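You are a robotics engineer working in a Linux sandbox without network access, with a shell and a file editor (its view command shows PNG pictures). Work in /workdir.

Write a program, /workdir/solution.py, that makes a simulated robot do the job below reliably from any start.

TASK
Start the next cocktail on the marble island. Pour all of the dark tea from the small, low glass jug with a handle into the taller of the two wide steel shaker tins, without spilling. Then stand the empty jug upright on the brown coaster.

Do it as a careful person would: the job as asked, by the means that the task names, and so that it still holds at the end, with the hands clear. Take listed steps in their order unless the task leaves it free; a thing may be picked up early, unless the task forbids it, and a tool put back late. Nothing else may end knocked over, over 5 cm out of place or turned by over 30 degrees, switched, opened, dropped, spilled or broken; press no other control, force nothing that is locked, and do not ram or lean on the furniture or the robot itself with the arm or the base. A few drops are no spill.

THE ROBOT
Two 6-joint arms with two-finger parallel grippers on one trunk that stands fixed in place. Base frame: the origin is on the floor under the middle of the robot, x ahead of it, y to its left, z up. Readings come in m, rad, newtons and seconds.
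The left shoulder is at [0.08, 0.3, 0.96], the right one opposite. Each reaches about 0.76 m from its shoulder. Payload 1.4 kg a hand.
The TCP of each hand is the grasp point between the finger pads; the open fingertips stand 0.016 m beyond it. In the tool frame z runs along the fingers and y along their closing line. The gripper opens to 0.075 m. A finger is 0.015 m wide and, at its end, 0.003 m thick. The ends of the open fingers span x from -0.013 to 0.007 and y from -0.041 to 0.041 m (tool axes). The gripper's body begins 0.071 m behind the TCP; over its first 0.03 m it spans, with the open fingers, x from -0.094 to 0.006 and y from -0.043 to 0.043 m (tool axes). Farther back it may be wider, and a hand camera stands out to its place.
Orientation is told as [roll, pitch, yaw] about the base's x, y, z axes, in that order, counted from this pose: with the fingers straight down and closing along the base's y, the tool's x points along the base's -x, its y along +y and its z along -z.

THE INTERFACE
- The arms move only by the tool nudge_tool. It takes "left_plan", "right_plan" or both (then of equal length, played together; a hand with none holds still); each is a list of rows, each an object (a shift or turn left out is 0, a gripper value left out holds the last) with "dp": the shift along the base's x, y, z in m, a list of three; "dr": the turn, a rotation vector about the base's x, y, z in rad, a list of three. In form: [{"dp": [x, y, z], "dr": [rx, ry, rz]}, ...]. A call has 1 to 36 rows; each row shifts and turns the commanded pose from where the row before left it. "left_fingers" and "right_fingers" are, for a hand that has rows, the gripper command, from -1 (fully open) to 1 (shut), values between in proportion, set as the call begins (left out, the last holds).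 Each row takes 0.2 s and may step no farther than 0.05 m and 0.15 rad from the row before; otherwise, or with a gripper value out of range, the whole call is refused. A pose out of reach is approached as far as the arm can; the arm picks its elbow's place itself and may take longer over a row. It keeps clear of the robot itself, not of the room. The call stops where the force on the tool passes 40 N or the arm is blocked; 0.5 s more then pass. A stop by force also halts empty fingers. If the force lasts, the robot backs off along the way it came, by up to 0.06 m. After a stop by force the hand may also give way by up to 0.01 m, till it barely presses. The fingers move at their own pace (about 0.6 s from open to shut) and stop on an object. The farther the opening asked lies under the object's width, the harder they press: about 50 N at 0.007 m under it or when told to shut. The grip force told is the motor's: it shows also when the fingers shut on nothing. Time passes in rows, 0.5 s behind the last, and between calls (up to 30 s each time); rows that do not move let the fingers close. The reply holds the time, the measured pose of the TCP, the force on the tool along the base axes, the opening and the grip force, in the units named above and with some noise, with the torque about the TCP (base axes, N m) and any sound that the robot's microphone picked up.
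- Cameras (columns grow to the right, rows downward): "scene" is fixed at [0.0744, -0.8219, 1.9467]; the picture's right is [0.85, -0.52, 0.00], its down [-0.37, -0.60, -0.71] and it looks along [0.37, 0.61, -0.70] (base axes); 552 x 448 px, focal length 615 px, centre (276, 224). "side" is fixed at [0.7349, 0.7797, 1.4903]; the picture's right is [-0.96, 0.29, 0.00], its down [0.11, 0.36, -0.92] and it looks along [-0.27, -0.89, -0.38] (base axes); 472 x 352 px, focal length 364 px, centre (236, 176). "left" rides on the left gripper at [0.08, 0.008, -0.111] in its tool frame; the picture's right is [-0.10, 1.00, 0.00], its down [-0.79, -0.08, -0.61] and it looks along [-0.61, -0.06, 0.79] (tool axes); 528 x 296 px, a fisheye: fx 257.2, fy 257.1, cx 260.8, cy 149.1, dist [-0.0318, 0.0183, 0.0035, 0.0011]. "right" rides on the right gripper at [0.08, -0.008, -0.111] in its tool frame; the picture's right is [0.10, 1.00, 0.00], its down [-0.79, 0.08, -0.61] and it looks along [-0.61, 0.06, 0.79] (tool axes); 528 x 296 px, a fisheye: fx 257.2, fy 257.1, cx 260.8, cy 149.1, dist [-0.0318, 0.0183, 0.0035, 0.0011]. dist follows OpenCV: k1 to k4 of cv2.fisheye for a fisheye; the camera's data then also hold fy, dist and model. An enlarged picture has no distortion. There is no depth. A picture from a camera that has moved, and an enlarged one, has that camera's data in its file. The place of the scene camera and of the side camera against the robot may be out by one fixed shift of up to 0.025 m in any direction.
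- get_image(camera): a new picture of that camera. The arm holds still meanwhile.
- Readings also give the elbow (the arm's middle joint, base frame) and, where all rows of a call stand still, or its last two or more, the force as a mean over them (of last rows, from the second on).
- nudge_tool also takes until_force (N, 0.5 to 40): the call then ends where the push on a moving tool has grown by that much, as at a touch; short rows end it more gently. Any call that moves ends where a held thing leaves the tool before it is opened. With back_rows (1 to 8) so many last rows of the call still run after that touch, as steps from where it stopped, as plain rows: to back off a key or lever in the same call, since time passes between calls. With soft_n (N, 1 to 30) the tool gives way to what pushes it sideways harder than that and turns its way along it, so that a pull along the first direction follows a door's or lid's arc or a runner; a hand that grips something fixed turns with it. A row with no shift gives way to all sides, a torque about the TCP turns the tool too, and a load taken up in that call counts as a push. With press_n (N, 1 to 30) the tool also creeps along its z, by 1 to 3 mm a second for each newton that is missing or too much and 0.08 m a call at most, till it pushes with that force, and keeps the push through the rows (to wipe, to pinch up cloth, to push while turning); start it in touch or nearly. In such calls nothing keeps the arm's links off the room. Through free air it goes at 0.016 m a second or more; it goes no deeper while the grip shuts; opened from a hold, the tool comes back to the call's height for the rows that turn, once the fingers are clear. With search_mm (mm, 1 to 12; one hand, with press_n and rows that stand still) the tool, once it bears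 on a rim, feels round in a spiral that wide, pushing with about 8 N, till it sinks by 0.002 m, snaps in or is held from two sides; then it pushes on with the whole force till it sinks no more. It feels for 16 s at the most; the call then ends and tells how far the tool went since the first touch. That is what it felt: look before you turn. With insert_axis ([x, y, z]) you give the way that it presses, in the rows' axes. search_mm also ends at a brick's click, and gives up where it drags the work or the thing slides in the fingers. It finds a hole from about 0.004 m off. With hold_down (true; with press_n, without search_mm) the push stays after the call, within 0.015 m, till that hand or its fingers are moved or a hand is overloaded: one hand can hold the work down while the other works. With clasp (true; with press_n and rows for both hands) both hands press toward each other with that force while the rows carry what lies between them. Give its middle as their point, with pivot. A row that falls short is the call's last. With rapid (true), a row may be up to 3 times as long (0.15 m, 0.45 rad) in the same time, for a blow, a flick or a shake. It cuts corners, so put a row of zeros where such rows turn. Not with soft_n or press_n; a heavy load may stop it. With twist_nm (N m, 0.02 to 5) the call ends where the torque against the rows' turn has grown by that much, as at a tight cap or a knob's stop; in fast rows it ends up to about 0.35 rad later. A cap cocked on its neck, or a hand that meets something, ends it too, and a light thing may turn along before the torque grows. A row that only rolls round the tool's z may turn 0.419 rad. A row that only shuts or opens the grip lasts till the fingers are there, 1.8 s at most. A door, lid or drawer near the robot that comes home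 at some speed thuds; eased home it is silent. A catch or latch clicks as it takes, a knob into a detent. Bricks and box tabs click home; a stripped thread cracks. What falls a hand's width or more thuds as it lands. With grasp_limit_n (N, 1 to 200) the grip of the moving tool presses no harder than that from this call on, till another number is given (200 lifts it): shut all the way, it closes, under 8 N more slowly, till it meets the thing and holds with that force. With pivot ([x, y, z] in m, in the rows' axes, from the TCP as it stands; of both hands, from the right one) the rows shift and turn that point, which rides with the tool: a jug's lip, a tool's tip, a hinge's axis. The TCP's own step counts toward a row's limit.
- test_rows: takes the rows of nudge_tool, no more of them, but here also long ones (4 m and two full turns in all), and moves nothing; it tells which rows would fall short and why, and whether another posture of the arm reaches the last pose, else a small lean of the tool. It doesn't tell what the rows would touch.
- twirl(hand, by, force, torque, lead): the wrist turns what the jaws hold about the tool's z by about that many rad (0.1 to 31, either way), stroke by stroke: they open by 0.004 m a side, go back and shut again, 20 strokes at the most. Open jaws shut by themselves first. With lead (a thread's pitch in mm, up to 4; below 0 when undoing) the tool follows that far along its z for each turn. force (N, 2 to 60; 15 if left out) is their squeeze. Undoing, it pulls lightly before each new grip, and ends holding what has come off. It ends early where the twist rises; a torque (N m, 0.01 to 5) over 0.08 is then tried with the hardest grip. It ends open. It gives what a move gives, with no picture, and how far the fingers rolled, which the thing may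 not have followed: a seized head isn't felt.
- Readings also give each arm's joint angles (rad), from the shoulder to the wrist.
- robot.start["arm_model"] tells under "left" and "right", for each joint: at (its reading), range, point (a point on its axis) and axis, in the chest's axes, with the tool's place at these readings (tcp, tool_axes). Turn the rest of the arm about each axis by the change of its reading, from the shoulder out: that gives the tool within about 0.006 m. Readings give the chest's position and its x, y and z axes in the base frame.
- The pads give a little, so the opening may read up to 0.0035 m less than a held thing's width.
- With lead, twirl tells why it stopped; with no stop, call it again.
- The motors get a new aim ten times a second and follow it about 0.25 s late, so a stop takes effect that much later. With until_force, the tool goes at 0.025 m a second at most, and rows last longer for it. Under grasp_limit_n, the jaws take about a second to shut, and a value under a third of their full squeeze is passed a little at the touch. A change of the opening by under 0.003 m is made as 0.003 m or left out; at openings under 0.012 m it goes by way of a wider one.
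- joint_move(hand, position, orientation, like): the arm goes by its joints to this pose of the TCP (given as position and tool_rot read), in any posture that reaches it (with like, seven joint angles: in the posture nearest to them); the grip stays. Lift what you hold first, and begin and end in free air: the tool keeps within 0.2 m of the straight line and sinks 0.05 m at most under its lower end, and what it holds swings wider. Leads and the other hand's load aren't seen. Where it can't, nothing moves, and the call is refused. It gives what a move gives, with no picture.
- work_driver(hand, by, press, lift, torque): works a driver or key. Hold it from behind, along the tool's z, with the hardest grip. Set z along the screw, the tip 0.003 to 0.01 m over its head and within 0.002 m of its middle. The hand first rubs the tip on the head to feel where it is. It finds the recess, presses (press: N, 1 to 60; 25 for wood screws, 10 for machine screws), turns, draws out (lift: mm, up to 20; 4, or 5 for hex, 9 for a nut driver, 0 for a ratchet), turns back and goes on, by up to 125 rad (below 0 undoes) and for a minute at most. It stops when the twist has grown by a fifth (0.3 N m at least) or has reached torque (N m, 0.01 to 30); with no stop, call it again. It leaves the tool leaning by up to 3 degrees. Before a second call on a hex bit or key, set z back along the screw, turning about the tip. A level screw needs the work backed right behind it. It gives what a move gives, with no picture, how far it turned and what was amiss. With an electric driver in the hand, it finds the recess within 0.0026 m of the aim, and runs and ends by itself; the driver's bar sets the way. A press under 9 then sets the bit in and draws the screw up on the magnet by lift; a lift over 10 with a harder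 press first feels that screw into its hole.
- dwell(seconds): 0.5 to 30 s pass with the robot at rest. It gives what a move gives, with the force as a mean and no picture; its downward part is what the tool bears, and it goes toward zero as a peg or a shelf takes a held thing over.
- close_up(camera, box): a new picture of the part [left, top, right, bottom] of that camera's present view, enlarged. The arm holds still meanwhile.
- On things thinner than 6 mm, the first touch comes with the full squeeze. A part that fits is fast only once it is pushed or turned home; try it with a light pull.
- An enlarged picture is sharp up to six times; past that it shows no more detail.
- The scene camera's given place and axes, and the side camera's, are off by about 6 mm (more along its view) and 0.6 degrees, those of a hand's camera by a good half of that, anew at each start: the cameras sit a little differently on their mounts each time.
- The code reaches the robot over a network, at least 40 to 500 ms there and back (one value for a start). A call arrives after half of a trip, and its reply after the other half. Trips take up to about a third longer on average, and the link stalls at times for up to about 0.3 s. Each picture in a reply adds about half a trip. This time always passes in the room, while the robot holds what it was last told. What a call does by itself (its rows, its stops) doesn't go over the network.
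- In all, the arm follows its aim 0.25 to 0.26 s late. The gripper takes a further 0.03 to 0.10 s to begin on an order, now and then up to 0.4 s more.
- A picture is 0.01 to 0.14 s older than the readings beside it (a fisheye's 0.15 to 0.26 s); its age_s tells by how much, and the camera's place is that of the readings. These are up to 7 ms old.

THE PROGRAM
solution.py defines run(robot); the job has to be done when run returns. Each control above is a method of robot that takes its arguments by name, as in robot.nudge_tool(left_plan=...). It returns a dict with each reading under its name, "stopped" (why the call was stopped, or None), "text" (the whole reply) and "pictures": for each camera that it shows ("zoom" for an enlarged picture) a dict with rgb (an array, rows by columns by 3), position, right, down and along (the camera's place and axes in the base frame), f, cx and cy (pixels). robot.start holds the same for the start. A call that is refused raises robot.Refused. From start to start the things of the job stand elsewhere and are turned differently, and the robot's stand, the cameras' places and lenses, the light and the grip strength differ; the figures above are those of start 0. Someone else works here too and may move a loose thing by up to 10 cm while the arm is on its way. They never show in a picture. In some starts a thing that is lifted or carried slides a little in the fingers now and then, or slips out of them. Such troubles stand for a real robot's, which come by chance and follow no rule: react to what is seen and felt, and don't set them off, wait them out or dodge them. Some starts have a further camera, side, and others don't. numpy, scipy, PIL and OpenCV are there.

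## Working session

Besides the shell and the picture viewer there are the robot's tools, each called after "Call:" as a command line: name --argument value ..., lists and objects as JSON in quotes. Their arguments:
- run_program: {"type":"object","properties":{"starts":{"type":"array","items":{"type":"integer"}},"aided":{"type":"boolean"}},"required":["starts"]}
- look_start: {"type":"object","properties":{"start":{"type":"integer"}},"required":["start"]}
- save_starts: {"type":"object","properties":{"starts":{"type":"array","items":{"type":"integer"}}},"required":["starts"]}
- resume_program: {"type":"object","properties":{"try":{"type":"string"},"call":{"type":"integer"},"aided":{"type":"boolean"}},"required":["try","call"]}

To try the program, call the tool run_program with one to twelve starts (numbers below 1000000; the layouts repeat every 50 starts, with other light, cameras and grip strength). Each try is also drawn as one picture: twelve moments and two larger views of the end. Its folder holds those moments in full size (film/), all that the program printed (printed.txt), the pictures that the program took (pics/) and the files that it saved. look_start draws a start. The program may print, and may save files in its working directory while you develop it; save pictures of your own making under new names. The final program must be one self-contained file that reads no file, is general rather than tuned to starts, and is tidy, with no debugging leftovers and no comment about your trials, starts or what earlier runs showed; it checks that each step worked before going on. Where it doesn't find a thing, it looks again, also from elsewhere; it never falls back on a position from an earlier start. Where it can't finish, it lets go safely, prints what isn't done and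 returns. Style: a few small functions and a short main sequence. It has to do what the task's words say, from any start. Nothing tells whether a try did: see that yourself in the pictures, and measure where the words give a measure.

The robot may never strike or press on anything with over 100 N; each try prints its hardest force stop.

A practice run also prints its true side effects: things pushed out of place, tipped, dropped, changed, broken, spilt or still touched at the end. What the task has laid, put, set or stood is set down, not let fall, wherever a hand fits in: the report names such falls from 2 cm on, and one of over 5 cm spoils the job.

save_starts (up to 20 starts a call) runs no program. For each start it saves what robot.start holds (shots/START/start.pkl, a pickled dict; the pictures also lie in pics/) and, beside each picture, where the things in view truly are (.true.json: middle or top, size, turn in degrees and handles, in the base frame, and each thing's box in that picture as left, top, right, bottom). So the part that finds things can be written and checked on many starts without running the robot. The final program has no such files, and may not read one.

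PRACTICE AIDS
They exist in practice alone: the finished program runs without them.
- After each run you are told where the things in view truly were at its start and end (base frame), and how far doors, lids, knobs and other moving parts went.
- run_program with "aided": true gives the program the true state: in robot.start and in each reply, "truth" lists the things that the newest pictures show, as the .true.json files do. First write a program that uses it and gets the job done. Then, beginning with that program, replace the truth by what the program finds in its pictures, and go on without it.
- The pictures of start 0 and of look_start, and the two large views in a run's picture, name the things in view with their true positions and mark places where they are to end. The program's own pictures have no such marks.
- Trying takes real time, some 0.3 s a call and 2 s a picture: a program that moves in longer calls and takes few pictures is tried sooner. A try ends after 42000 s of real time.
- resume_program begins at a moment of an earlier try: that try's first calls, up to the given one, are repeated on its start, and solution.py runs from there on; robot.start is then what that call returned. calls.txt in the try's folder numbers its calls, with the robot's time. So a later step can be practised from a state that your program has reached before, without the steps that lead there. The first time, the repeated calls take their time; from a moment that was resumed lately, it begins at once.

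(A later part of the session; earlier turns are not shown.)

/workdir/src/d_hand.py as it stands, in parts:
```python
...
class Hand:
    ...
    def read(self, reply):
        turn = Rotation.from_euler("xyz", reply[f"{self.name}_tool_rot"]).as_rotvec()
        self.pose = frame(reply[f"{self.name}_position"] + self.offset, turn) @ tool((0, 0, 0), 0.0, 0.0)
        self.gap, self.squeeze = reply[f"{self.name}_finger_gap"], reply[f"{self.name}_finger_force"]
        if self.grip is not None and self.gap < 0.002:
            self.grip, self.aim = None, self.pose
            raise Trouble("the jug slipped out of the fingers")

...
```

Call:
run_program --starts '[7,2,38,0,5,22]' --aided true

```text
start 7: the program ran to its end; ended at 787 s after 556 calls; force stops 0; side effects: spilled 125 ml or g; spilled 21 ml, which were soaked up; tea jug was dropped, not set down; something was spilt; picture: runs/021_start7/film.png
truly, at the start (base frame, m): small glass jug middle [0.59, 0.043, 0.948], turned -90.0 degrees; large shaker tin middle [0.572, -0.222, 1.003], turned -126.0 degrees; coaster middle [0.545, 0.251, 0.918], turned -136.0 degrees; vodka bottle middle [0.68, 0.293, 1.067], turned 82.0 degrees; tall cocktail glass middle [0.65, -0.473, 0.994], turned 90.0 degrees; ice cube middle [0.635, -0.467, 1.054], turned 71.0 degrees; ice cube middle [0.665, -0.464, 1.055], turned -56.0 degrees; tall cocktail glass middle [0.646, -0.572, 0.994], turned 90.0 degrees; ice cube middle [0.636, -0.565, 1.055], turned 70.0 degrees; ice cube middle [0.661, -0.573, 1.057], turned -94.0 degrees; long bar spoon middle [0.807, 0.123, 0.921], turned -175.0 degrees; wooden cork stopper middle [0.68, 0.293, 1.219], turned 82.0 degrees; steel jigger middle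 [0.814, 0.172, 0.976], turned 90.0 degrees; black napkin middle [0.778, 0.076, 0.917], its own corners [[0.871, 0.01, 0.916], [0.872, 0.016, 0.917], [0.864, 0.014, 0.918], [0.864, 0.016, 0.919]], 26% lying open
truly, at the end (base frame, m): large shaker tin middle [0.572, -0.222, 1.003], turned -126.0 degrees; coaster middle [0.545, 0.251, 0.918], turned -136.0 degrees; ice cube middle [0.635, -0.467, 1.054], turned 71.0 degrees; vodka bottle middle [0.68, 0.293, 1.067], turned 82.0 degrees; tall cocktail glass middle [0.65, -0.473, 0.994], turned 90.0 degrees; ice cube middle [0.665, -0.464, 1.055], turned -56.0 degrees
truly, parts that move: island barware drawer slides from 0 (shut) to 400 (open) mm: 0 at the start, 0 to 0 on the way, 0 at the end
Trouble while pouring the tea into the tall tin: the jug slipped out of the fingers.
Trouble while pouring the tea into the tall tin: the jug slipped out of the fingers.
Trouble while pouring the tea into the tall tin: the left hand lost sight of the jug.
Trouble while pouring the tea into the tall tin: the left hand lost sight of the jug.
Trouble while pouring the tea into the tall tin: the left hand lost sight of the jug.
Trouble while pouring the tea into the tall tin: the left arm has no clear way.
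Trouble while pouring the tea into the tall tin: the left arm has no clear way.
Trouble while pouring the tea into the tall tin: the right arm has no clear way.
Trouble while pouring the tea into the tall tin: the right arm has no clear way.
Trouble while pouring the tea into the tall tin: the right arm has no clear way.
Not done: pouring the tea into the tall tin and standing the jug on the coaster

start 2: the program ran to its end; ended at 282 s after 179 calls; force stops 0; side effects: none; picture: runs/021_start2/film.png
truly, at the start (base frame, m): small glass jug middle [0.652, -0.06, 0.948], turned 163.0 degrees; large shaker tin middle [0.687, -0.225, 1.003], turned -7.0 degrees; coaster middle [0.569, 0.15, 0.918], turned 170.0 degrees; vodka bottle middle [0.73, 0.293, 1.067], turned 82.0 degrees; tall cocktail glass middle [0.7, -0.473, 0.994], turned 90.0 degrees; ice cube middle [0.685, -0.467, 1.054], turned 71.0 degrees; ice cube middle [0.715, -0.464, 1.055], turned -56.0 degrees; tall cocktail glass middle [0.696, -0.572, 0.994], turned 90.0 degrees
truly, at the end (base frame, m): small glass jug middle [0.565, 0.15, 0.954], turned 43.0 degrees; large shaker tin middle [0.687, -0.225, 1.003], turned -7.0 degrees; coaster middle [0.569, 0.15, 0.918], turned 170.0 degrees
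truly, parts that move: island barware drawer slides from 0 (shut) to 400 (open) mm: 0 at the start, 0 to 0 on the way, 0 at the end
Trouble while pouring the tea into the tall tin: the jug slid in the fingers as it was lifted.

start 38: the program ran to its end; ended at 404 s after 260 calls; force stops 0; side effects: none; picture: runs/021_start38/film.png
truly, at the start (base frame, m): small glass jug middle [0.617, -0.036, 0.948], turned -171.0 degrees; large shaker tin middle [0.611, -0.229, 1.003], turned -22.0 degrees; coaster middle [0.525, 0.115, 0.918], turned -105.0 degrees; vodka bottle middle [0.68, 0.243, 1.067], turned 82.0 degrees; tall cocktail glass middle [0.65, -0.523, 0.994], turned 90.0 degrees; ice cube middle [0.635, -0.517, 1.054], turned 71.0 degrees; ice cube middle [0.665, -0.514, 1.055], turned -56.0 degrees; tall cocktail glass middle [0.646, -0.622, 0.994], turned 90.0 degrees; island barware drawer middle [0.748, -0.075, 0.763], slid to 0.0 (shut 0.0, open 0.4); wooden cork stopper middle [0.68, 0.243, 1.219], turned 82.0 degrees; long bar spoon middle [0.807, 0.073, 0.921], turned -175.0 degrees; measuring jug middle [0.78, 0.51, 0.987], turned 150.0 degrees
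truly, at the end (base frame, m): small glass jug middle [0.521, 0.116, 0.954], turned -16.0 degrees; large shaker tin middle [0.611, -0.229, 1.003], turned -22.0 degrees; coaster middle [0.533, 0.114, 0.918], turned -106.0 degrees; vodka bottle middle [0.68, 0.243, 1.067], turned 82.0 degrees; ice cube middle [0.635, -0.517, 1.054], turned 71.0 degrees
truly, parts that move: island barware drawer slides from 0 (shut) to 400 (open) mm: 0 at the start, 0 to 0 on the way, 0 at the end
Trouble while pouring the tea into the tall tin: the jug slid in the fingers as it was lifted.
Trouble while pouring the tea into the tall tin: the jug slid in the fingers as it was lifted.
Trouble while standing the jug on the coaster: the jug is not seen on the middle of the coaster.

start 0: the program ran to its end; ended at 670 s after 426 calls; force stops 0; side effects: spilled 21 ml or g; something was spilt; picture: runs/021_start0/film.png
truly, at the start (base frame, m): small glass jug middle [0.638, -0.047, 0.948], turned 21.0 degrees; large shaker tin middle [0.662, -0.213, 1.003], turned -32.0 degrees; coaster middle [0.591, 0.174, 0.918], turned 6.0 degrees; vodka bottle middle [0.73, 0.243, 1.067], turned 82.0 degrees; tall cocktail glass middle [0.7, -0.523, 0.994], turned 90.0 degrees; ice cube middle [0.685, -0.517, 1.054], turned 71.0 degrees; ice cube middle [0.715, -0.514, 1.055], turned -56.0 degrees
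truly, at the end (base frame, m): small glass jug middle [0.569, 0.175, 0.954], turned -15.0 degrees; large shaker tin middle [0.662, -0.213, 1.003], turned -32.0 degrees; coaster middle [0.592, 0.173, 0.918], turned 7.0 degrees
truly, parts that move: island barware drawer slides from 0 (shut) to 400 (open) mm: 0 at the start, 0 to 0 on the way, 0 at the end
Trouble while pouring the tea into the tall tin: the jug slipped out of the fingers.
Trouble while pouring the tea into the tall tin: the fingers got no firm hold.
Trouble while standing the jug on the coaster: the jug is not seen on the middle of the coaster.
Trouble while standing the jug on the coaster: the jug is not seen on the middle of the coaster.
Trouble while standing the jug on the coaster: the jug is not seen on the middle of the coaster.
Trouble while standing the jug on the coaster: the jug is not seen on the middle of the coaster.
Trouble while standing the jug on the coaster: the jug is not seen on the middle of the coaster.
Trouble while standing the jug on the coaster: the jug slid in the fingers as it was lifted.

start 5: the program ran to its end; ended at 278 s after 160 calls; force stops 0; side effects: none; picture: runs/021_start5/film.png
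truly, at the start (base frame, m): small glass jug middle [0.638, 0.004, 0.948], turned 90.0 degrees; large shaker tin middle [0.609, -0.142, 1.003], turned -156.0 degrees; coaster middle [0.536, 0.23, 0.918], turned 30.0 degrees; vodka bottle middle [0.68, 0.293, 1.067], turned 82.0 degrees; tall cocktail glass middle [0.65, -0.473, 0.994], turned 90.0 degrees; ice cube middle [0.635, -0.467, 1.054], turned 71.0 degrees; ice cube middle [0.665, -0.464, 1.055], turned -56.0 degrees; tall cocktail glass middle [0.646, -0.572, 0.994], turned 90.0 degrees; long bar spoon middle [0.807, 0.123, 0.921], turned -175.0 degrees; wooden cork stopper middle [0.68, 0.293, 1.219], turned 82.0 degrees; steel jigger middle [0.814, 0.172, 0.976], turned 90.0 degrees; black napkin middle [0.778, 0.076, 0.917], its own corners [[0.871, 0.01, 0.916], [0.872, 0.016, 0.917], [0.864, 0.014, 0.918], [0.864, 0.016, 0.919]], 26% lying open
truly, at the end (base frame, m): small glass jug middle [0.534, 0.226, 0.954], turned -9.0 degrees; large shaker tin middle [0.609, -0.142, 1.003], turned -156.0 degrees; coaster middle [0.536, 0.23, 0.918], turned 30.0 degrees; ice cube middle [0.635, -0.467, 1.054], turned 71.0 degrees; vodka bottle middle [0.68, 0.293, 1.067], turned 82.0 degrees; tall cocktail glass middle [0.65, -0.473, 0.994], turned 90.0 degrees; ice cube middle [0.665, -0.464, 1.055], turned -56.0 degrees
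truly, parts that move: island barware drawer slides from 0 (shut) to 400 (open) mm: 0 at the start, 0 to 0 on the way, 0 at the end

start 22: the program ran to its end; ended at 317 s after 189 calls; force stops 0; side effects: none; picture: runs/021_start22/film.png
truly, at the start (base frame, m): small glass jug middle [0.688, -0.046, 0.948], turned 90.0 degrees; large shaker tin middle [0.678, -0.184, 1.003], turned -102.0 degrees; coaster middle [0.603, 0.22, 0.918], turned 31.0 degrees; vodka bottle middle [0.73, 0.243, 1.067], turned 82.0 degrees; tall cocktail glass middle [0.7, -0.523, 0.994], turned 90.0 degrees; ice cube middle [0.685, -0.517, 1.054], turned 71.0 degrees; ice cube middle [0.715, -0.514, 1.055], turned -56.0 degrees
truly, at the end (base frame, m): small glass jug middle [0.601, 0.219, 0.954], turned -10.0 degrees; large shaker tin middle [0.678, -0.184, 1.003], turned -102.0 degrees; coaster middle [0.603, 0.22, 0.918], turned 31.0 degrees
truly, parts that move: island barware drawer slides from 0 (shut) to 400 (open) mm: 0 at the start, 0 to 0 on the way, 0 at the end
```

```bash
cd /workdir; python brief.py '021_*' | cut -c1-2300
```

```text
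== 021_start0
take right H 55 off [-4,16,7] | miss [2,0,1] 6 50 tw0/1 | g0t.00 | STOP right stopped in row 8 (right hand): the held thing left the tool; [] [0.41,0.29,0.0,1.42,0.4,1.59, | PRINT Trouble while pouring the tea into the tall tin: the jug slipped out of the fingers. | let_go | #12 scene jug s20 q0.08 REJECT g[-32,22,-31] t[41,75,-31] y1 | take right H 87 off [-15,19,5] | #17 right jug s8 q0.12  g[4,-1,-4] t[2,17,-4] y-0 | PRINT Trouble while pouring the tea into the tall tin: the fingers got no firm hold. | let_go | take right H 57 off [-16,16,3] | miss [1,-1,2] 6 50 tw0/2 | g0t.14 | g-6t.21 | #29 right tall tin s8 q0.15  g[2,-5,6] t[-3,12,6] yNone | stage 22 [-12,10,-5] lag [-3,3,4] | g-8t.18 | #31 right tall tin s8 q0.17  g[0,0,1] t[-5,17,1] yNone | stage 30 [-1,5,-17] lag [4,2,-12] | g-7t.12 | stage 70 [-1,1,0] lag [4,1,3] | g-4t.08 | stage 92 [-6,7,11] lag [1,2,12] | g-2t.01 | stage 122 [-5,0,13] lag [1,-1,13] | g-3t-.01 | land | #39 scene coaster s20 q0.09 REJECT g[-9,-7,-20] t[-20,9,-20] yNone | down [-10,-2,0] | put off by [6,3,9] | take left H 57 off [-7,25,-18] | miss [3,-2,2] 6 50 tw0/4 | g5t.00 | g6t.05 | down [-7,-8,-4,-1,1] | put off by [10,-2,-7] | PRINT Trouble while standing the jug on the coaster: the jug is not seen on the middle of the coaster. | let_go | land | take left H 108 off [-12,18,-17] | miss [1,0,1] 6 50 tw0/2 | g6t.04 | g6t.04 | down [-9,-9,-5,-1,0] | put off by [11,-2,-8] | PRINT Trouble while standing the jug on the coaster: the jug is not seen on the middle of the coaster. | let_go | land | take left H 107 off [-11,21,-16] | miss [3,0,3] 6 50 tw0/2 | g5t.03 | g7t.04 | down [-8,-8,-5,-1,1] | put off by [9,-2,-9] | PRINT Trouble while standing the jug on the coaster: the jug is not seen on the middle of the coaster. | let_go | land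 | take left H 107 off [-12,22,-17] | miss [3,0,2] 6 50 tw0/3 | g4(#92 q0.16 [8,-1,4] [0.0,4.0,-1.0])t.02 | g5t.04 | down [-6,-10,-5,-1,0] | put off by [11,-3,-8] | PRINT Trouble while standing the jug on the coaster: the jug is not seen on the middle of the coaster. | let_go | land | take left H 107 off [-11,22,-17] | miss [2,0,1] 6 50 tw0/3 | g5t.03 | g6t.04 | down [-8,-9,-4,-1,0] | put off by [10,-2,-8] | PRINT Trouble while standing the jug on the coaster: the jug is not seen on the middle of the coas
== 021_start2
#4 scene jug s20 q0.04 REJECT g[30,8,12] t[71,147,12] y101 | #5 scene jug s20 q0.05 REJECT g[-15,4,-18] t[54,-95,-18] y75 | #6 left jug s25 q0.17  g[-4,-14,40] t[1,-8,40] y1 | take right W 57 off [-2,-10,-3] | miss [-2,1,2] 5 55 tw0/0 | slid 163.0 -> 136.0 wanted 125 | take right W 36 off [3,-7,-8] | miss [-3,-3,-1] 8 55 tw0/2 | slid 136.0 -> 59.0 wanted 52 | take right H 41 off [11,-2,-8] | miss [2,-3,1] 6 54 tw0/1 | g2(#24 q0.18 [-6,-3,25] [0.0,2.0,-0.0])t.32 | down [-4,-2,-1] | PRINT Trouble while pouring the tea into the tall tin: the jug slid in the fingers as it was lifted. | let_go | take right H 64 off [6,-6,-7] | miss [2,0,1] 6 54 tw0/2 | g3t.23 | g-3t.26 | #35 scene tall tin s20 q0.2  g[2,-2,-3] t[5,4,-3] yNone | #36 right tall tin s8 q0.2  g[0,-3,5] t[3,3,5] yNone | stage 19 [2,6,-16] lag [2,1,-2] | g-5t.17 | #38 right tall tin s8 q0.21  g[0,-1,1] t[3,5,1] yNone | stage 27 [6,5,-24] lag [7,2,-15] | g-4t.10 | stage 67 [5,-1,-3] lag [7,-2,2] | g-3t.08 | stage 88 [0,6,12] lag [2,1,13] | g-1t.01 | stage 119 [1,7,17] lag [0,0,16] | g-2t-.03 | land | g-1t.03 | down [-11,-3,0] | put off by [4,6,3] | #50 right coaster s13 q0.18  g[-4,-1,2] t[4,4,2] yNone | final [3,7,6]
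== 021_start22
#4 left jug s25 q0.22  g[-25,10,-57] t[-4,21,-57] y-1 | take right W 14 off [16,3,-6] | #7 right jug s13 q0.22  g[2,-1,2] t[22,10,2] y5 | miss [-2,-6,7] 8 50 tw0/6 | slid 90.0 -> 64.0 wanted 60 | take right W 43 off [16,5,-4] | miss [4,-5,9] 8 50 tw0/4 | slid 64.0 -> 20.0 wanted 27 | take right H 57 off [13,2,-2] | miss [0,-2,-1] 7 50 tw0/2 | g3t.01 | g5t.17 | stage 25 [-2,-7,8] lag [-3,0,5] | g2t.10 | stage 33 [0,-7,-3] lag [-1,-1,-2] | g2t.10 | stage 71 [11,-8,-5] lag [11,0,-3] | g-1t.07 | stage 91 [3,0,5] lag [4,1,6] | g0t-.01 | stage 120 [1,-1,19] lag [1,1,18] | g4t-.03 | land | #37 scene coaster s20 q0.08 REJECT g[-17,16,41] t[4,18,41] yNone | down [-7,-3,-2,0] | put off by [8,4,0] | take left H 81 off [16,-4,34] | #46 left jug s13 q0.18  g[15,1,0] t[39,6,0] y1 | miss [1,0,2] 6 50 tw0/0 | g-1t-.01 | g-9t-.04 | down [-9,-7,-2,-1,1] | put off by [16,-3,15] | final [8,-3,6]
== 021_start38
#4 left jug s25 q0.22  g[-2,-1,-45] t[-19,14,-44] y-0 | take right W 29 off [-9,6,-16] | miss [-3,5,-1] 7 58 tw0/1 | slid -171.0 -> -91.0 wanted -89 | take left W 63 off [-5,7,27] | #15 left jug s8 q0.21  g[4,3,8] t[-8,18,9] y-1 | miss [3,0,5] 8 58 tw0/2 | slid -91.0 -> -7.0 wanted -1 | take right H 65 off [-8,4,-13] | miss [2,3,2] 6 58 tw0/5 | g2(#22 q0.19 [1,-5,23] [-3.0,2.0,-2.0])t.27 | down [-2,-2,-1] | PRINT Trouble while pouring the tea into the tall tin: the jug slid in the fingers as it was lifted. | let_go | take right H 76 off [-9,4,-10] | miss [3,3,3] 6 58 tw0/5 | g1(#29 q0.18 [3,-5,28] [-3.0,1.0,-1.0])t.48 | down [-2,-2,-1] | PRINT Trouble while pouring the tea into the tall tin: the jug slid in the fingers as it was lifted. | let_go | take right H 75 off [-9,4,-10] | miss [1,3,0] 6 58 tw0/5 | g5t.04 | g2t.20 | stage 17 [-7,3,-3] lag [-2,0,2] | g2t.26 | stage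 24 [5,9,-22] lag [6,2,-10] | g2t.15 | stage 63 [6,11,-9] lag [5,1,2] | g1t.06 | stage 86 [7,10,8] lag [3,1,14] | g1t.06 | stage 117 [9,7,13] lag [2,-1,13] | g-2t-.01 | land | #51 scene coaster s20 q0.13 REJECT g[-14,-61,-6] t[-26,-46,-6] yNone | g-16t.02 | down [-11,-8,-5,-2,-18,1] | put off by [7,8,0] | #56 right coaster s13 q0.15  g[-5,-6,2] t[-16,11,2] yNone | PRINT Trouble while standing the jug on the coaster: the jug is not seen on the middle of the coaster. | let_go | land | take left H 16 off [-24,13,16] | #63 left jug s13 q0.15  g[-5,17,10] t[-11,39,4] y0 | #65 left jug s8 q0.12  g[1,-2,-7] t[-5,20,-13] y-1 | miss [0,3,-1] 6 58 tw0/7 | g8(#66 q0.12 [2,-3,-9] [2.0,8.0,1.0])t-.02 | #67 left coaster s13 q0.22  g[-9,-9,-24] t[-19,6,-24] yNone | g-11(#68 q0.11 [0,-2,-20] [4.0,-11.0,1.0])t-.03 | down [-8,-5,-1,-2,1] | put off by [18,-5,16] | #70 left coaster s13 q0.15 REJECT g[5,-3,-2] t[-13,15,-2] yNone | final [-2,-1,6]
== 021_start5
#4 left jug s25 q0.22  g[21,-43,6] t[0,-4,6] y0 | #6 right jug s25 q0.23  g[17,-44,-8] t[-4,-5,-8] y0 | take left W 42 off [-20,45,-4] | #7 left jug s13 q0.23  g[-5,4,-2] t[-26,42,-1] y-1 | #9 left jug s8 q0.16  g[-1,-1,-4] t[-22,37,-4] y-1 | miss [1,-3,3] 7 50 tw0/0 | slid 90.0 -> 57.0 wanted 52 | #11 scene jug s20 q0.24  g[-1,-7,1] t[-16,36,6] y-0 | take right H 56 off [-19,42,5] | #13 right jug s13 q0.19  g[5,4,-1] t[-14,43,-1] y-0 | #15 right jug s8 q0.14  g[0,0,2] t[-19,39,2] y-1 | miss [0,0,0] 7 50 tw0/0 | g1t.35 | g1t.24 | #21 right tall tin s8 q0.18  g[-1,6,2] t[-20,37,2] yNone | stage 24 [-9,-5,0] lag [-2,-1,6] | g1t.13 | #23 right tall tin s8 q0.22  g[0,1,1] t[-19,32,1] yNone | stage 28 [-1,5,-22] lag [3,2,-14] | g1t.08 | #25 right tall tin s8 q0.25  g[3,5,-1] t[-16,36,-1] yNone | stage 69 [-2,-1,0] lag [5,2,3] | g2t.08 | stage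 90 [-2,3,6] lag [3,1,8] | g0t.00 | stage 120 [-8,1,11] lag [0,0,14] | g0t.00 | land | #31 scene coaster s20 q0.28  g[0,0,0] t[-21,36,0] yNone | down [-4,-2,0] | put off by [7,5,11] | #34 scene coaster s20 q0.28 REJECT g[-4,-52,-47] t[-25,-16,-47] yNone | #35 scene coaster s20 q0.08 REJECT g[-17,-23,17] t[-151,7,17] yNone | take left H 84 off [-17,39,-3] | #42 left jug s8 q0.14  g[-2,6,-2] t[-19,43,-2] y2 | miss [4,-1,3] 6 50 tw0/4 | g3t.02 | g3t.04 | down [-9,-7,-2,0] | put off by [9,-1,-2] | #46 left jug s13 q0.2  g[1,-3,5] t[-17,37,3] y0 | final [8,-6,6]
== 021_start7
take left W 50 off [24,-20,11] | miss [2,6,3] 5 52 tw0/2 | slid -90.0 -> 10.0 wanted -1 | take right H 92 off [17,-6,18] | miss [2,-1,2] 6 53 tw0/6 | g2t.10 | STOP right stopped in row 5 (right hand): the held thing left the tool; [] [0.64,0.35,0.0,1.44,0.39,1.82,| PRINT Trouble while pouring the tea into the tall tin: the jug slipped out of the fingers. | let_go | #18 scene jug s20 q0.24 REJECT g[-53,-17,0] t[17,-10,0] y-0 | take right H 92 off [-3,-6,11] | miss [3,-1,1] 6 53 tw0/7 | g5t.09 | STOP right stopped in row 11 (right hand): the held thing left the tool [] [0.48,-0.14,0.0,1.58,0.59,1.85 | PRINT Trouble while pouring the tea into the tall tin: the jug slipped out of the fingers. | let_go | #26 scene jug s20 q0.08 REJECT g[-29,28,-14] t[574,713,901] y142 | #27 scene jug s20 q0.05 REJECT g[31,-31,25] t[732,679,940] y-146 | #28 scene jug s20 q0.06 REJECT g[-14,6,10] t[569,620,926] y-148 | #29 scene jug s50 q0.07 REJECT g[-23,-60,-4] t[580,625,911] y-142 | #30 side jug s20 q0.07 REJECT g[-53,-10,34] t[549,675,950] y2 | #31 side jug s50 q0.08 REJECT g[97,72,-23] t[700,757,892] y122 | #33 left jug s25 q0.06 REJECT g[-25,11,50] t[578,696,965] y154 | #34 left jug s25 q0.06 REJECT g[15,-32,22] t[646,545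,937] y145 | #35 left jug s25 q0.08 REJECT g[6,-6,34] t[690,642,949] y-12 | #36 left jug s25 q0.08 REJECT g[10,0,-39] t[548,732,876] y-37 | #37 left jug s25 q0.11  g[45,-9,42] t[670,739,957] y74 | take left W 44 off [9,-21,5] | #38 left jug s13 q0.07 REJECT g[9,-15,-13] t[679,724,944] y75 | #39 scene jug s20 q0.06 REJECT g[-21,-3,-21] t[649,736,937] y104 | #40 scene jug s20 q0.06 REJECT g[47,-16,5] t[752,690,920] y-146 | #41 scene jug s50 q0.11 REJECT g[138,-59,2] t[808,680,959] y-150 | #42 side jug s20 q0.07 REJECT g[-20,-31,24] t[650,708,981] y-163 | #43 side jug s50 q0.16 REJECT g[166,-79,-1] t[836,660,957] y-146 | #44 left jug s25 q0.09 REJECT g[12,-27,-15] t[682,712,942] y169 | #45 left jug s50 q0.08 REJECT g[-24,60,-7] t[646,799,951] y35 | #46 left jug s13 q0.07 REJECT g[-33,-26,10] t[636,713,967] y77 | #47 scene jug s20 q0.05 REJECT g[-16,24,-12] t[654,763,945] y83 | #48 scene jug s20 q0.06 REJECT g[56,-21,8] t[755,688,923] y75 | #49 scene jug s50 q0.11 REJECT g[133,-61,8] t[803,678,966] y168 | #50 side jug s20 q0.06 REJECT g[-24,-27,23] t[646,712,980] y
```

```bash
cd /workdir; for r in 012_start0 013_start5 013_start7 015_start7 017_start7 021_start7 021_start0; do echo "== $r"; grep -E "grip q|take|left the|PRINT|miss " runs/$r/text.txt | head -12 | sed -E 's/ +/ /g; s/tea.*//; s/off \[.*//; s/\(right hand\)//; s/Trouble while pouring the tea into the tall tin//' | cut -c1-105; done
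```

```text
== 012_start0
 13 16 take right H
 24 38 STOP stopped in row 10 : the held thing left the tool; the commanded pose is now the measured one 
 24 38 PRINT Trouble while pouring the 
 38 58 take right H
 50 80 #14 grip q0.16 [-3, -1, 3] rot [-1.0, 3.0, -1.0] gap 0.0061 true tilt 5 z 0.93 
 56 89 #16 grip q0.17 [-4, -1, -1] rot [-0.0, -5.0, -0.0] gap 0.0061 true tilt 4 z 1.112 
 65 104 #19 grip q0.18 [-4, -2, -2] rot [0.0, -5.0, -0.0] gap 0.0061 true tilt 3 z 1.111 
 70 109 #21 grip q0.18 [-4, -1, -2] rot [-0.0, -5.0, -0.0] gap 0.0061 true tilt 3 z 1.11 
 75 118 #23 grip q0.14 [-3, -1, 1] rot [0.0, -6.0, -0.0] gap 0.0061 true tilt 16 z 1.081 
 86 148 #24 grip q0.17 [-4, -1, -2] rot [0.0, -12.0, 0.0] gap 0.0059 true tilt 10 z 1.101 
 92 159 #26 grip q0.16 [0, 0, 1] rot [0.0, -14.0, 1.0] gap 0.0059 true tilt 14 z 0.953 
== 013_start5
 13 16 take right W
 44 71 take right H
 57 95 #14 grip q0.20 [-1, 1, 21] rot [-1.0, 1.0, -0.0] gap 0.0065 true tilt 3 z 0.914 
 63 109 #16 grip q0.16 [-2, 1, 21] rot [-0.0, -9.0, -0.0] gap 0.0065 true tilt 9 z 1.111 
 72 125 #19 grip q0.13 [-3, 1, 22] rot [-0.0, -14.0, -0.0] gap 0.0065 true tilt 5 z 1.111 
 88 141 PRINT Trouble while pouring the 
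112 181 take right H
125 206 #31 grip q0.16 [2, 0, 0] rot [-1.0, -0.0, -0.0] gap 0.0059 true tilt 6 z 0.924 
131 216 #33 grip q0.14 [2, 0, 2] rot [0.0, -2.0, -1.0] gap 0.0059 true tilt 3 z 1.12 
136 226 #35 grip q0.15 [4, 1, 3] rot [0.0, 0.0, -1.0] gap 0.0059 true tilt 18 z 1.097 
149 260 #36 grip q0.14 [2, 1, 1] rot [0.0, -2.0, 0.0] gap 0.0057 true tilt 2 z 1.117 
155 271 #38 grip q0.15 [3, 1, 4] rot [0.0, 2.0, 0.0] gap 0.0057 true tilt 2 z 0.974 
== 013_start7
 18 25 take left W
 30 48 STOP stopped in row 10 (left hand): the held thing left the tool; the commanded pose is now the me
 30 48 PRINT Trouble while pouring the 
 49 77 take left H
 62 99 #16 grip q0.18 [2, 0, 0] rot [1.0, 1.0, 1.0] gap 0.0068 true tilt 3 z 0.938 
 83 131 take right H
 97 154 #24 grip q0.13 [-1, -1, -3] rot [1.0, 4.0, 1.0] gap 0.006 true tilt 6 z 0.925 
103 166 #26 grip q0.18 [-4, -1, -7] rot [0.0, -5.0, -0.0] gap 0.0057 true tilt 8 z 1.115 
112 181 #29 grip q0.18 [-4, -1, -8] rot [-0.0, -8.0, -0.0] gap 0.0057 true tilt 7 z 1.107 
122 191 #33 grip q0.16 [3, -1, -8] rot [-0.0, -10.0, -2.0] gap 0.0057 true tilt 7 z 1.134 
131 205 #36 grip q0.16 [-3, -1, -8] rot [-0.0, -8.0, -0.0] gap 0.0057 true tilt 7 z 1.108 
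141 216 #40 grip q0.16 [1, -1, -7] rot [0.0, -8.0, -1.0] gap 0.0057 true tilt 7 z 1.134 
== 015_start7
 22 31 take left W 56 
 50 73 take right H 40 
 64 98 #16 grip q0.20 [-9, -3, 18] rot [5.0, -8.0, 0.0] gap 0.0065 true tilt 8 z 0.912 
 64 98 PRINT Trouble while pouring the 
 65 102 STOP right stopped in row 5 : the held thing left the tool; [] [0.78, 0.65, 0.0, 1.05, 0.6, 2.33,
 74 111 take right H 50 
 90 138 #23 grip q0.18 [-4, -1, -1] rot [2.0, 4.0, 1.0] gap 0.0062 true tilt 2 z 0.941 
 91 142 STOP right stopped in row 9 : the held thing left the tool; [] [0.64, 0.3, 0.0, 1.23, 0.61, 1.86,
 91 142 PRINT Trouble while pouring the 
105 146 take left W -6 
115 172 PRINT Trouble while pouring the 
125 182 take left W -134 
== 017_start7
 22 34 take left W 51 
 33 54 miss [4, -1, 0] 6
 46 74 take right H 25 
 56 96 miss [0, 1, 2] 9
 60 102 #16 grip q0.17 [-3, -1, 2] rot [-0.0, 3.0, -1.0] gap 0.0065 true tilt 4 z 0.936 
 68 112 #20 grip q0.17 [0, -1, 4] rot [-1.0, 2.0, -1.0] gap 0.0065 true tilt 13 z 1.134 
 75 122 #24 grip q0.14 [-3, -2, 3] rot [0.0, 1.0, -0.0] gap 0.0065 true tilt 27 z 1.108 
 79 126 #26 grip q0.12 [-4, -1, 1] rot [-0.0, -2.0, 0.0] gap 0.0065 true tilt 37 z 1.1 
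 83 134 #28 grip q0.13 [-3, -1, 1] rot [-0.0, -0.0, 0.0] gap 0.0062 true tilt 79 z 1.114 
 87 140 #30 grip q0.12 [-3, -1, 2] rot [0.0, 2.0, 0.0] gap 0.006 true tilt 99 z 1.118 
 96 161 #32 grip q0.17 [-3, -1, 3] rot [-0.0, 1.0, -0.0] gap 0.006 true tilt 13 z 1.101 
120 186 take left W -51 
== 021_start7
 22 34 take left W 50 
 36 58 miss [2, 6, 3] 5 52 tw0/2
 48 76 take right H 92 
 61 101 miss [2, -1, 2] 6 53 tw0/6
 64 105 #16 grip q0.13 [0, -1, 2] rot [-1.0, 2.0, -0.0] gap 0.0065 true tilt 4 z 0.93 
 65 108 STOP right stopped in row 5 : the held thing left the tool; [] [0.64, 0.35, 0.0, 1.44, 0.39, 1.82
 65 108 PRINT Trouble while pouring the 
 76 119 take right H 92 
 91 146 miss [3, -1, 1] 6 53 tw0/7
 94 150 #24 grip q0.15 [-1, -1, 2] rot [-1.0, 5.0, -0.0] gap 0.0065 true tilt 4 z 0.932 
 96 158 STOP right stopped in row 11 : the held thing left the tool [] [0.48, -0.14, 0.0, 1.58, 0.59, 1.8
 96 158 PRINT Trouble while pouring the 
== 021_start0
 22 38 take right H 55 
 36 62 miss [2, 0, 1] 6 50 tw0/1
 39 67 #10 grip q0.14 [-1, -1, 1] rot [0.0, -0.0, -0.0] gap 0.0065 true tilt 5 z 0.93 
 40 71 STOP right stopped in row 8 : the held thing left the tool; [] [0.41, 0.29, 0.0, 1.42, 0.4, 1.59, 
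 40 71 PRINT Trouble while pouring the 
 48 75 take right H 87 
 61 102 PRINT Trouble while pouring the 
 71 113 take right H 57 
 84 139 miss [1, -1, 2] 6 50 tw0/2
 87 144 #24 grip q0.15 [-1, -1, -1] rot [-0.0, -0.0, 0.0] gap 0.0065 true tilt 4 z 0.94 
 94 153 #27 grip q0.16 [-1, -1, 2] rot [0.0, -6.0, -0.0] gap 0.0063 true tilt 6 z 1.111 
100 162 #30 grip q0.15 [0, -1, 1] rot [0.0, -8.0, -0.0] gap 0.0063 true tilt 22 z 1.11 
```

```bash
cd /workdir; sed -n 88,98p runs/021_start7/calls.txt | tr '\n' ';'; cat > solution.py <<'E'
import numpy as np
def run(robot):
    def look(tag,r):
        z=robot.close_up(camera='right',box=[160,20,370,230]); j=[t for t in z['truth'] if t['name']=='small glass jug']
        p=np.array(r['right_position'])
        print(tag,round(r['time_s'],1),r['right_finger_gap'],round(r['right_finger_force']),j and ((1000*(j[0]['centre']-p)).round().astype(int).tolist(),j[0]['tilt'],round(1000*(j[0]['foot_top_z'][0]-0.915))),(r['stopped'] or '')[:50])
        return r['right_finger_gap']>0.002
    for k in range(3): look('wait',robot.dwell(seconds=4))
    for k in range(16):
        if not look('up',robot.nudge_tool(right_plan=[{'dp':[-0.001,0,0.005]}]*3)): break
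E
```

```text
88 142.4 s nudge_tool;89 144.0 s nudge_tool;90 145.8 s nudge_tool;91 146.0 s get_image;92 148.7 s nudge_tool;93 149.8 s dwell;94 149.9 s close_up;95 154.5 s nudge_tool;96 157.7 s nudge_tool;97 161.0 s nudge_tool;98 161.1 s get_image;
```

Call:
resume_program --try "021_start7" --call 95 --aided true

```text
start 7: the program ran to its end; ended at 174 s after 12 calls; force stops 0; side effects: tea jug tipped; spilled 138 ml or g; spilled 11 ml, which were soaked up; tea jug was dropped, not set down; something was spilt; picture: runs/022_start7/film.png
truly, at the start (base frame, m): small glass jug middle [0.59, 0.043, 0.948], turned -90.0 degrees; large shaker tin middle [0.572, -0.222, 1.003], turned -126.0 degrees; coaster middle [0.545, 0.251, 0.918], turned -136.0 degrees; vodka bottle middle [0.68, 0.293, 1.067], turned 82.0 degrees; tall cocktail glass middle [0.65, -0.473, 0.994], turned 90.0 degrees; ice cube middle [0.635, -0.467, 1.054], turned 71.0 degrees; ice cube middle [0.665, -0.464, 1.055], turned -56.0 degrees; tall cocktail glass middle [0.646, -0.572, 0.994], turned 90.0 degrees; ice cube middle [0.636, -0.565, 1.055], turned 70.0 degrees; ice cube middle [0.661, -0.573, 1.057], turned -94.0 degrees; long bar spoon middle [0.807, 0.123, 0.921], turned -175.0 degrees; wooden cork stopper middle [0.68, 0.293, 1.219], turned 82.0 degrees; steel jigger middle [0.814, 0.172, 0.976], turned 90.0 degrees; black napkin middle [0.778, 0.076, 0.917], its own corners [[0.871, 0.01, 0.916], [0.872, 0.016, 0.917], [0.864, 0.014, 0.918], [0.864, 0.016, 0.919]], 26% lying open
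truly, at the end (base frame, m): small glass jug middle [0.101, -1.011, 0.059], turned -167.0 degrees; large shaker tin middle [0.572, -0.222, 1.003], turned -126.0 degrees; coaster middle [0.545, 0.251, 0.918], turned -136.0 degrees; wooden cork stopper middle [0.68, 0.293, 1.219], turned 82.0 degrees; small shaker tin middle [0.796, -0.037, 0.977], turned 90.0 degrees; vodka bottle middle [0.68, 0.293, 1.067], turned 82.0 degrees
truly, parts that move: island barware drawer slides from 0 (shut) to 400 (open) mm: 0 at the start, 0 to 0 on the way, 0 at the end
wait 159.1 0.0065 53 ([24, 30, 25], 11, 196) 
wait 163.9 0.0065 53 ([24, 31, 25], 12, 197) 
wait 168.7 0.0065 53 ([24, 30, 25], 11, 198) 
up 170.1 0.0065 53 ([24, 29, 27], 12, 219) 
up 171.6 0.0065 53 ([25, 29, 26], 12, 234) 
up 173.4 0.0 41 ([-353, -883, -1144], 56, -918) stopped in row 3 (right hand): the held thing left
```

```bash
cd /workdir; cat > solution.py <<'E'
import numpy as np
from scipy.spatial.transform import Rotation
def run(robot):
    def look(tag,r):
        z=robot.close_up(camera='right',box=[160,20,370,230]); j=[t for t in z['truth'] if t['name']=='small glass jug']
        p=np.array(r['right_position']); R=Rotation.from_euler('xyz',r['right_tool_rot']).as_matrix()
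        print(tag,round(r['time_s'],1),r['right_finger_gap'],j and ((1000*(j[0]['centre']-p)@R).round().astype(int).tolist(),j[0]['tilt'],round(1000*(j[0]['foot_top_z'][0]-0.915))),(r['stopped'] or '')[:20],end=' | ')
        return r['right_finger_gap']>0.002
    r=robot.dwell(seconds=0.5); look('wait',r)
    f=-Rotation.from_euler('xyz',r['right_tool_rot']).as_matrix()[:,2]; ax=np.cross(f,[0,0,1]); ax/=np.linalg.norm(ax)
    back=-np.array([f[0],f[1],0])/np.hypot(f[0],f[1])
    for k in range(3):
        if not look('pitch',robot.nudge_tool(right_plan=[{'dr':(ax*0.125).tolist(),'dp':(0.003*back).tolist()}]*4)): return
    for k in range(14):
        if not look('mv',robot.nudge_tool(right_plan=[{'dp':[0,0,0.012*(-1)**k]}]*7)): break
E
```

```text
(no output)
```

Call:
resume_program --try "021_start7" --call 95 --aided true

```text
start 7: the program ran to its end; ended at 160 s after 6 calls; force stops 0; side effects: tea jug broken; spilled 148 ml or g; tea jug was dropped, not set down; something was spilt; picture: runs/023_start7/film.png
truly, at the start (base frame, m): small glass jug middle [0.59, 0.043, 0.948], turned -90.0 degrees; large shaker tin middle [0.572, -0.222, 1.003], turned -126.0 degrees; coaster middle [0.545, 0.251, 0.918], turned -136.0 degrees; vodka bottle middle [0.68, 0.293, 1.067], turned 82.0 degrees; tall cocktail glass middle [0.65, -0.473, 0.994], turned 90.0 degrees; ice cube middle [0.635, -0.467, 1.054], turned 71.0 degrees; ice cube middle [0.665, -0.464, 1.055], turned -56.0 degrees; tall cocktail glass middle [0.646, -0.572, 0.994], turned 90.0 degrees; ice cube middle [0.636, -0.565, 1.055], turned 70.0 degrees; ice cube middle [0.661, -0.573, 1.057], turned -94.0 degrees; long bar spoon middle [0.807, 0.123, 0.921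], turned -175.0 degrees; wooden cork stopper middle [0.68, 0.293, 1.219], turned 82.0 degrees; steel jigger middle [0.814, 0.172, 0.976], turned 90.0 degrees; black napkin middle [0.778, 0.076, 0.917], its own corners [[0.871, 0.01, 0.916], [0.872, 0.016, 0.917], [0.864, 0.014, 0.918], [0.864, 0.016, 0.919]], 26% lying open
truly, at the end (base frame, m): small glass jug middle [-4.521, 108.916, -59.975], turned 54.0 degrees; large shaker tin middle [0.572, -0.222, 1.003], turned -126.0 degrees; coaster middle [0.545, 0.251, 0.918], turned -136.0 degrees; wooden cork stopper middle [0.68, 0.293, 1.219], turned 82.0 degrees; small shaker tin middle [0.796, -0.037, 0.977], turned 90.0 degrees; vodka bottle middle [0.68, 0.293, 1.067], turned 82.0 degrees
wait 155.6 0.0065 ([41, 14, -18], 11, 196)  | pitch 157.2 0.0065 ([47, 15, -14], 37, 193)  | pitch 159.4 0.0 ([-85935, 89487, -15556], 59, -60970) stopped in row 4 (ri |
```

```bash
cd /workdir; python - <<'E'
s=open('solution.py').read()
i=s.index("    for k in range(3):"); 
s=s[:i]+'''    rows=[{'dp':(0.012*back+[0,0,0.034]).tolist(),'dr':(ax*0.02*k).tolist()} for k in range(6)]+[{'dr':(ax*0.145).tolist(),'dp':(0.006*back+[0,0,0.008]).tolist()}]*10
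    r=robot.nudge_tool(right_plan=rows); print(r['right_joint angles'],r['right_tool_rot'])
    if not look('pitch',r): return
    for k in range(24):
        if not look('mv',robot.nudge_tool(right_plan=[{'dp':[0,0,0.012*(-1)**k]}]*5)): break
'''
open('solution.py','w').write(s)
E
```

```text
(no output)
```

Call:
resume_program --try "021_start7" --call 94 --aided true

```text
start 7: the program ran to its end; ended at 154 s after 4 calls; force stops 0; side effects: tea jug broken; spilled 149 ml or g; bit~0/2 is still touched; tea jug was dropped, not set down; something was spilt; picture: runs/024_start7/film.png
truly, at the start (base frame, m): small glass jug middle [0.59, 0.043, 0.948], turned -90.0 degrees; large shaker tin middle [0.572, -0.222, 1.003], turned -126.0 degrees; coaster middle [0.545, 0.251, 0.918], turned -136.0 degrees; vodka bottle middle [0.68, 0.293, 1.067], turned 82.0 degrees; tall cocktail glass middle [0.65, -0.473, 0.994], turned 90.0 degrees; ice cube middle [0.635, -0.467, 1.054], turned 71.0 degrees; ice cube middle [0.665, -0.464, 1.055], turned -56.0 degrees; tall cocktail glass middle [0.646, -0.572, 0.994], turned 90.0 degrees; ice cube middle [0.636, -0.565, 1.055], turned 70.0 degrees; ice cube middle [0.661, -0.573, 1.057], turned -94.0 degrees; long bar spoon middle [0.807, 0.123, 0.921], turned -175.0 degrees; wooden cork stopper middle [0.68, 0.293, 1.219], turned 82.0 degrees; steel jigger middle [0.814, 0.172, 0.976], turned 90.0 degrees; black napkin middle [0.778, 0.076, 0.917], its own corners [[0.871, 0.01, 0.916], [0.872, 0.016, 0.917], [0.864, 0.014, 0.918], [0.864, 0.016, 0.919]], 26% lying open
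truly, at the end (base frame, m): small glass jug middle [-4.475, 108.922, -60.013], turned -161.0 degrees; large shaker tin middle [0.572, -0.222, 1.003], turned -126.0 degrees; coaster middle [0.545, 0.251, 0.918], turned -136.0 degrees; vodka bottle middle [0.68, 0.293, 1.067], turned 82.0 degrees; wooden cork stopper middle [0.68, 0.293, 1.219], turned 82.0 degrees
truly, parts that move: island barware drawer slides from 0 (shut) to 400 (open) mm: 0 at the start, 0 to 0 on the way, 0 at the end
wait 151.1 0.0065 ([33, 7, -20], 4, 17)  | [1.054, -0.147, 0.0, 1.805, -0.065, 2.51, -0.01] [-1.139, -1.538, 1.253]
pitch 154.1 0.0 ([-57848, 110558, -8390], 133, -61004) stopped in row 9 (ri |
```

```bash
cd /workdir; python - <<'E'
s=open('solution.py').read()
i=s.index("    rows=["); 
s=s[:i]+'''    rows=[{'dp':(0.006*back+[0,0,0.02]).tolist()} for k in range(5)]+[{'dr':(-back*0.13).tolist()}]*12
    r=robot.nudge_tool(right_plan=rows); print(r['right_joint angles'],r['right_tool_rot'])
    if not look('roll',r): return
    for k in range(12):
        if not look('mv',robot.nudge_tool(right_plan=[{'dp':(0.003*back+[0,0,0.008]).tolist()}]*3)): break
'''
open('solution.py','w').write(s)
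E
```

```text
(no output)
```

Call:
resume_program --try "021_start7" --call 94 --aided true

```text
start 7: the program ran to its end; ended at 173 s after 28 calls; force stops 0; side effects: tea jug tipped; spilled 149 ml or g; tea jug is still touched; something was spilt; picture: runs/025_start7/film.png
truly, at the start (base frame, m): small glass jug middle [0.59, 0.043, 0.948], turned -90.0 degrees; large shaker tin middle [0.572, -0.222, 1.003], turned -126.0 degrees; coaster middle [0.545, 0.251, 0.918], turned -136.0 degrees; vodka bottle middle [0.68, 0.293, 1.067], turned 82.0 degrees; tall cocktail glass middle [0.65, -0.473, 0.994], turned 90.0 degrees; ice cube middle [0.635, -0.467, 1.054], turned 71.0 degrees; ice cube middle [0.665, -0.464, 1.055], turned -56.0 degrees; tall cocktail glass middle [0.646, -0.572, 0.994], turned 90.0 degrees; ice cube middle [0.636, -0.565, 1.055], turned 70.0 degrees; ice cube middle [0.661, -0.573, 1.057], turned -94.0 degrees; long bar spoon middle [0.807, 0.123, 0.921], turned -175.0 degrees; wooden cork stopper middle [0.68, 0.293, 1.219], turned 82.0 degrees; steel jigger middle [0.814, 0.172, 0.976], turned 90.0 degrees; black napkin middle [0.778, 0.076, 0.917], its own corners [[0.871, 0.01, 0.916], [0.872, 0.016, 0.917], [0.864, 0.014, 0.918], [0.864, 0.016, 0.919]], 26% lying open
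truly, at the end (base frame, m): small glass jug middle [0.349, -0.017, 1.387], turned 9.0 degrees; large shaker tin middle [0.572, -0.222, 1.003], turned -126.0 degrees; coaster middle [0.545, 0.251, 0.918], turned -136.0 degrees; vodka bottle middle [0.68, 0.293, 1.067], turned 82.0 degrees
truly, parts that move: island barware drawer slides from 0 (shut) to 400 (open) mm: 0 at the start, 0 to 0 on the way, 0 at the end
wait 151.1 0.0065 ([33, 7, -20], 4, 17)  | [0.463, 0.021, 0.0, 2.365, -0.785, 1.288, 1.536] [1.543, -0.026, -0.824]
roll 155.3 0.0065 ([17, 20, -14], 93, 135)  | mv 156.8 0.0062 ([18, 20, -14], 93, 150)  | mv 158.3 0.0062 ([18, 20, -15], 93, 174)  | mv 159.7 0.0062 ([17, 19, -15], 93, 198)  | mv 161.1 0.0068 ([18, 20, -20], 93, 222)  | mv 162.5 0.0062 ([17, 20, -20], 93, 246)  | mv 163.9 0.0062 ([17, 21, -20], 93, 270)  | mv 165.4 0.0062 ([17, 21, -20], 93, 295)  | mv 166.8 0.0062 ([16, 21, -20], 93, 319)  | mv 168.2 0.0062 ([16, 21, -19], 93, 346)  | mv 169.6 0.0062 ([15, 21, -20], 93, 373)  | mv 171.0 0.0062 ([14, 22, -20], 93, 398)  | mv 172.5 0.0062 ([14, 22, -20], 94, 423)  |
```

```bash
cd /workdir; python - <<'E'
s=open('solution.py').read()
i=s.index("    rows=["); 
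s=s[:i]+'''    r=robot.nudge_tool(right_plan=[{}]*5,right_fingers=1,grasp_limit_n=28); print(r['right_finger_force'])
    r=robot.nudge_tool(right_plan=[{'dp':(0.006*back+[0,0,0.02]).tolist()}]*7); look('up',r)
    for k in range(12):
        r=robot.nudge_tool(right_plan=[{'dp':(0.003*back+[0,0,0.008]).tolist()}]*3)
        if not look(round(r['right_finger_force']),r): break
'''
open('solution.py','w').write(s)
E
```

```text
(no output)
```

Call:
resume_program --try "021_start7" --call 94 --aided true

```text
start 7: the program ran to its end; ended at 168 s after 27 calls; force stops 0; side effects: tea jug broken; spilled 143 ml or g; spilled 6 ml, which were soaked up; tea jug was dropped, not set down; something was spilt; picture: runs/026_start7/film.png
truly, at the start (base frame, m): small glass jug middle [0.59, 0.043, 0.948], turned -90.0 degrees; large shaker tin middle [0.572, -0.222, 1.003], turned -126.0 degrees; coaster middle [0.545, 0.251, 0.918], turned -136.0 degrees; vodka bottle middle [0.68, 0.293, 1.067], turned 82.0 degrees; tall cocktail glass middle [0.65, -0.473, 0.994], turned 90.0 degrees; ice cube middle [0.635, -0.467, 1.054], turned 71.0 degrees; ice cube middle [0.665, -0.464, 1.055], turned -56.0 degrees; tall cocktail glass middle [0.646, -0.572, 0.994], turned 90.0 degrees; ice cube middle [0.636, -0.565, 1.055], turned 70.0 degrees; ice cube middle [0.661, -0.573, 1.057], turned -94.0 degrees; long bar spoon middle [0.807, 0.123, 0.921], turned -175.0 degrees; wooden cork stopper middle [0.68, 0.293, 1.219], turned 82.0 degrees; steel jigger middle [0.814, 0.172, 0.976], turned 90.0 degrees; black napkin middle [0.778, 0.076, 0.917], its own corners [[0.871, 0.01, 0.916], [0.872, 0.016, 0.917], [0.864, 0.014, 0.918], [0.864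, 0.016, 0.919]], 26% lying open
truly, at the end (base frame, m): small glass jug middle [0.33, -0.009, 0.284], turned -143.0 degrees; large shaker tin middle [0.572, -0.222, 1.003], turned -126.0 degrees; coaster middle [0.545, 0.251, 0.918], turned -136.0 degrees; wooden cork stopper middle [0.68, 0.293, 1.219], turned 82.0 degrees; vodka bottle middle [0.68, 0.293, 1.067], turned 82.0 degrees
truly, parts that move: island barware drawer slides from 0 (shut) to 400 (open) mm: 0 at the start, 0 to 0 on the way, 0 at the end
wait 151.1 0.0065 ([33, 7, -20], 4, 17)  | 27.5
up 155.0 0.0068 ([-2, 18, -38], 54, 106)  | 27 156.4 0.0068 ([-2, 18, -38], 54, 130)  | 27 157.8 0.0068 ([-3, 20, -37], 54, 155)  | 27 159.2 0.0068 ([1, 22, -34], 54, 187)  | 27 160.2 0.0068 ([-2, 21, -36], 54, 183)  | 26 161.3 0.0068 ([-2, 21, -36], 54, 185)  | 27 162.3 0.0068 ([-2, 22, -36], 54, 186)  | 27 163.4 0.0068 ([-4, 21, -38], 55, 181)  | 27 164.4 0.0068 ([-2, 22, -36], 54, 184)  | 27 165.5 0.0068 ([-3, 22, -37], 54, 183)  | 27 166.5 0.0068 ([-3, 21, -37], 54, 184)  | 0 167.5 0.0018 ([-403, 26, -286], 112, -282)  |
```

```bash
cd /workdir; cat > solution.py <<'E'
import numpy as np
from scipy.spatial.transform import Rotation
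def run(robot):
    def look(r):
        z=robot.close_up(camera='right',box=[160,20,370,230]); j=[t for t in z['truth'] if t['name']=='small glass jug'][0]
        p=np.array(r['right_position'])
        print(round(1000*(p[2]-z0)),round(1000*(j['centre'][2]-0.948)),f"t{j['tilt']} f{r['right_wrist_force'][2]:.0f}",'' if r['right_finger_gap']>0.005 else r['right_finger_gap'],(r['stopped'] or '')[:20],end='| ')
        return r['right_finger_gap']>0.002
    r=robot.dwell(seconds=0.5); z0=r['right_position'][2]; look(r)
    for k in range(22):
        if not look(robot.nudge_tool(right_plan=[{'dp':[0,0,0.002]}]*3)): break
E
```

```text
(no output)
```

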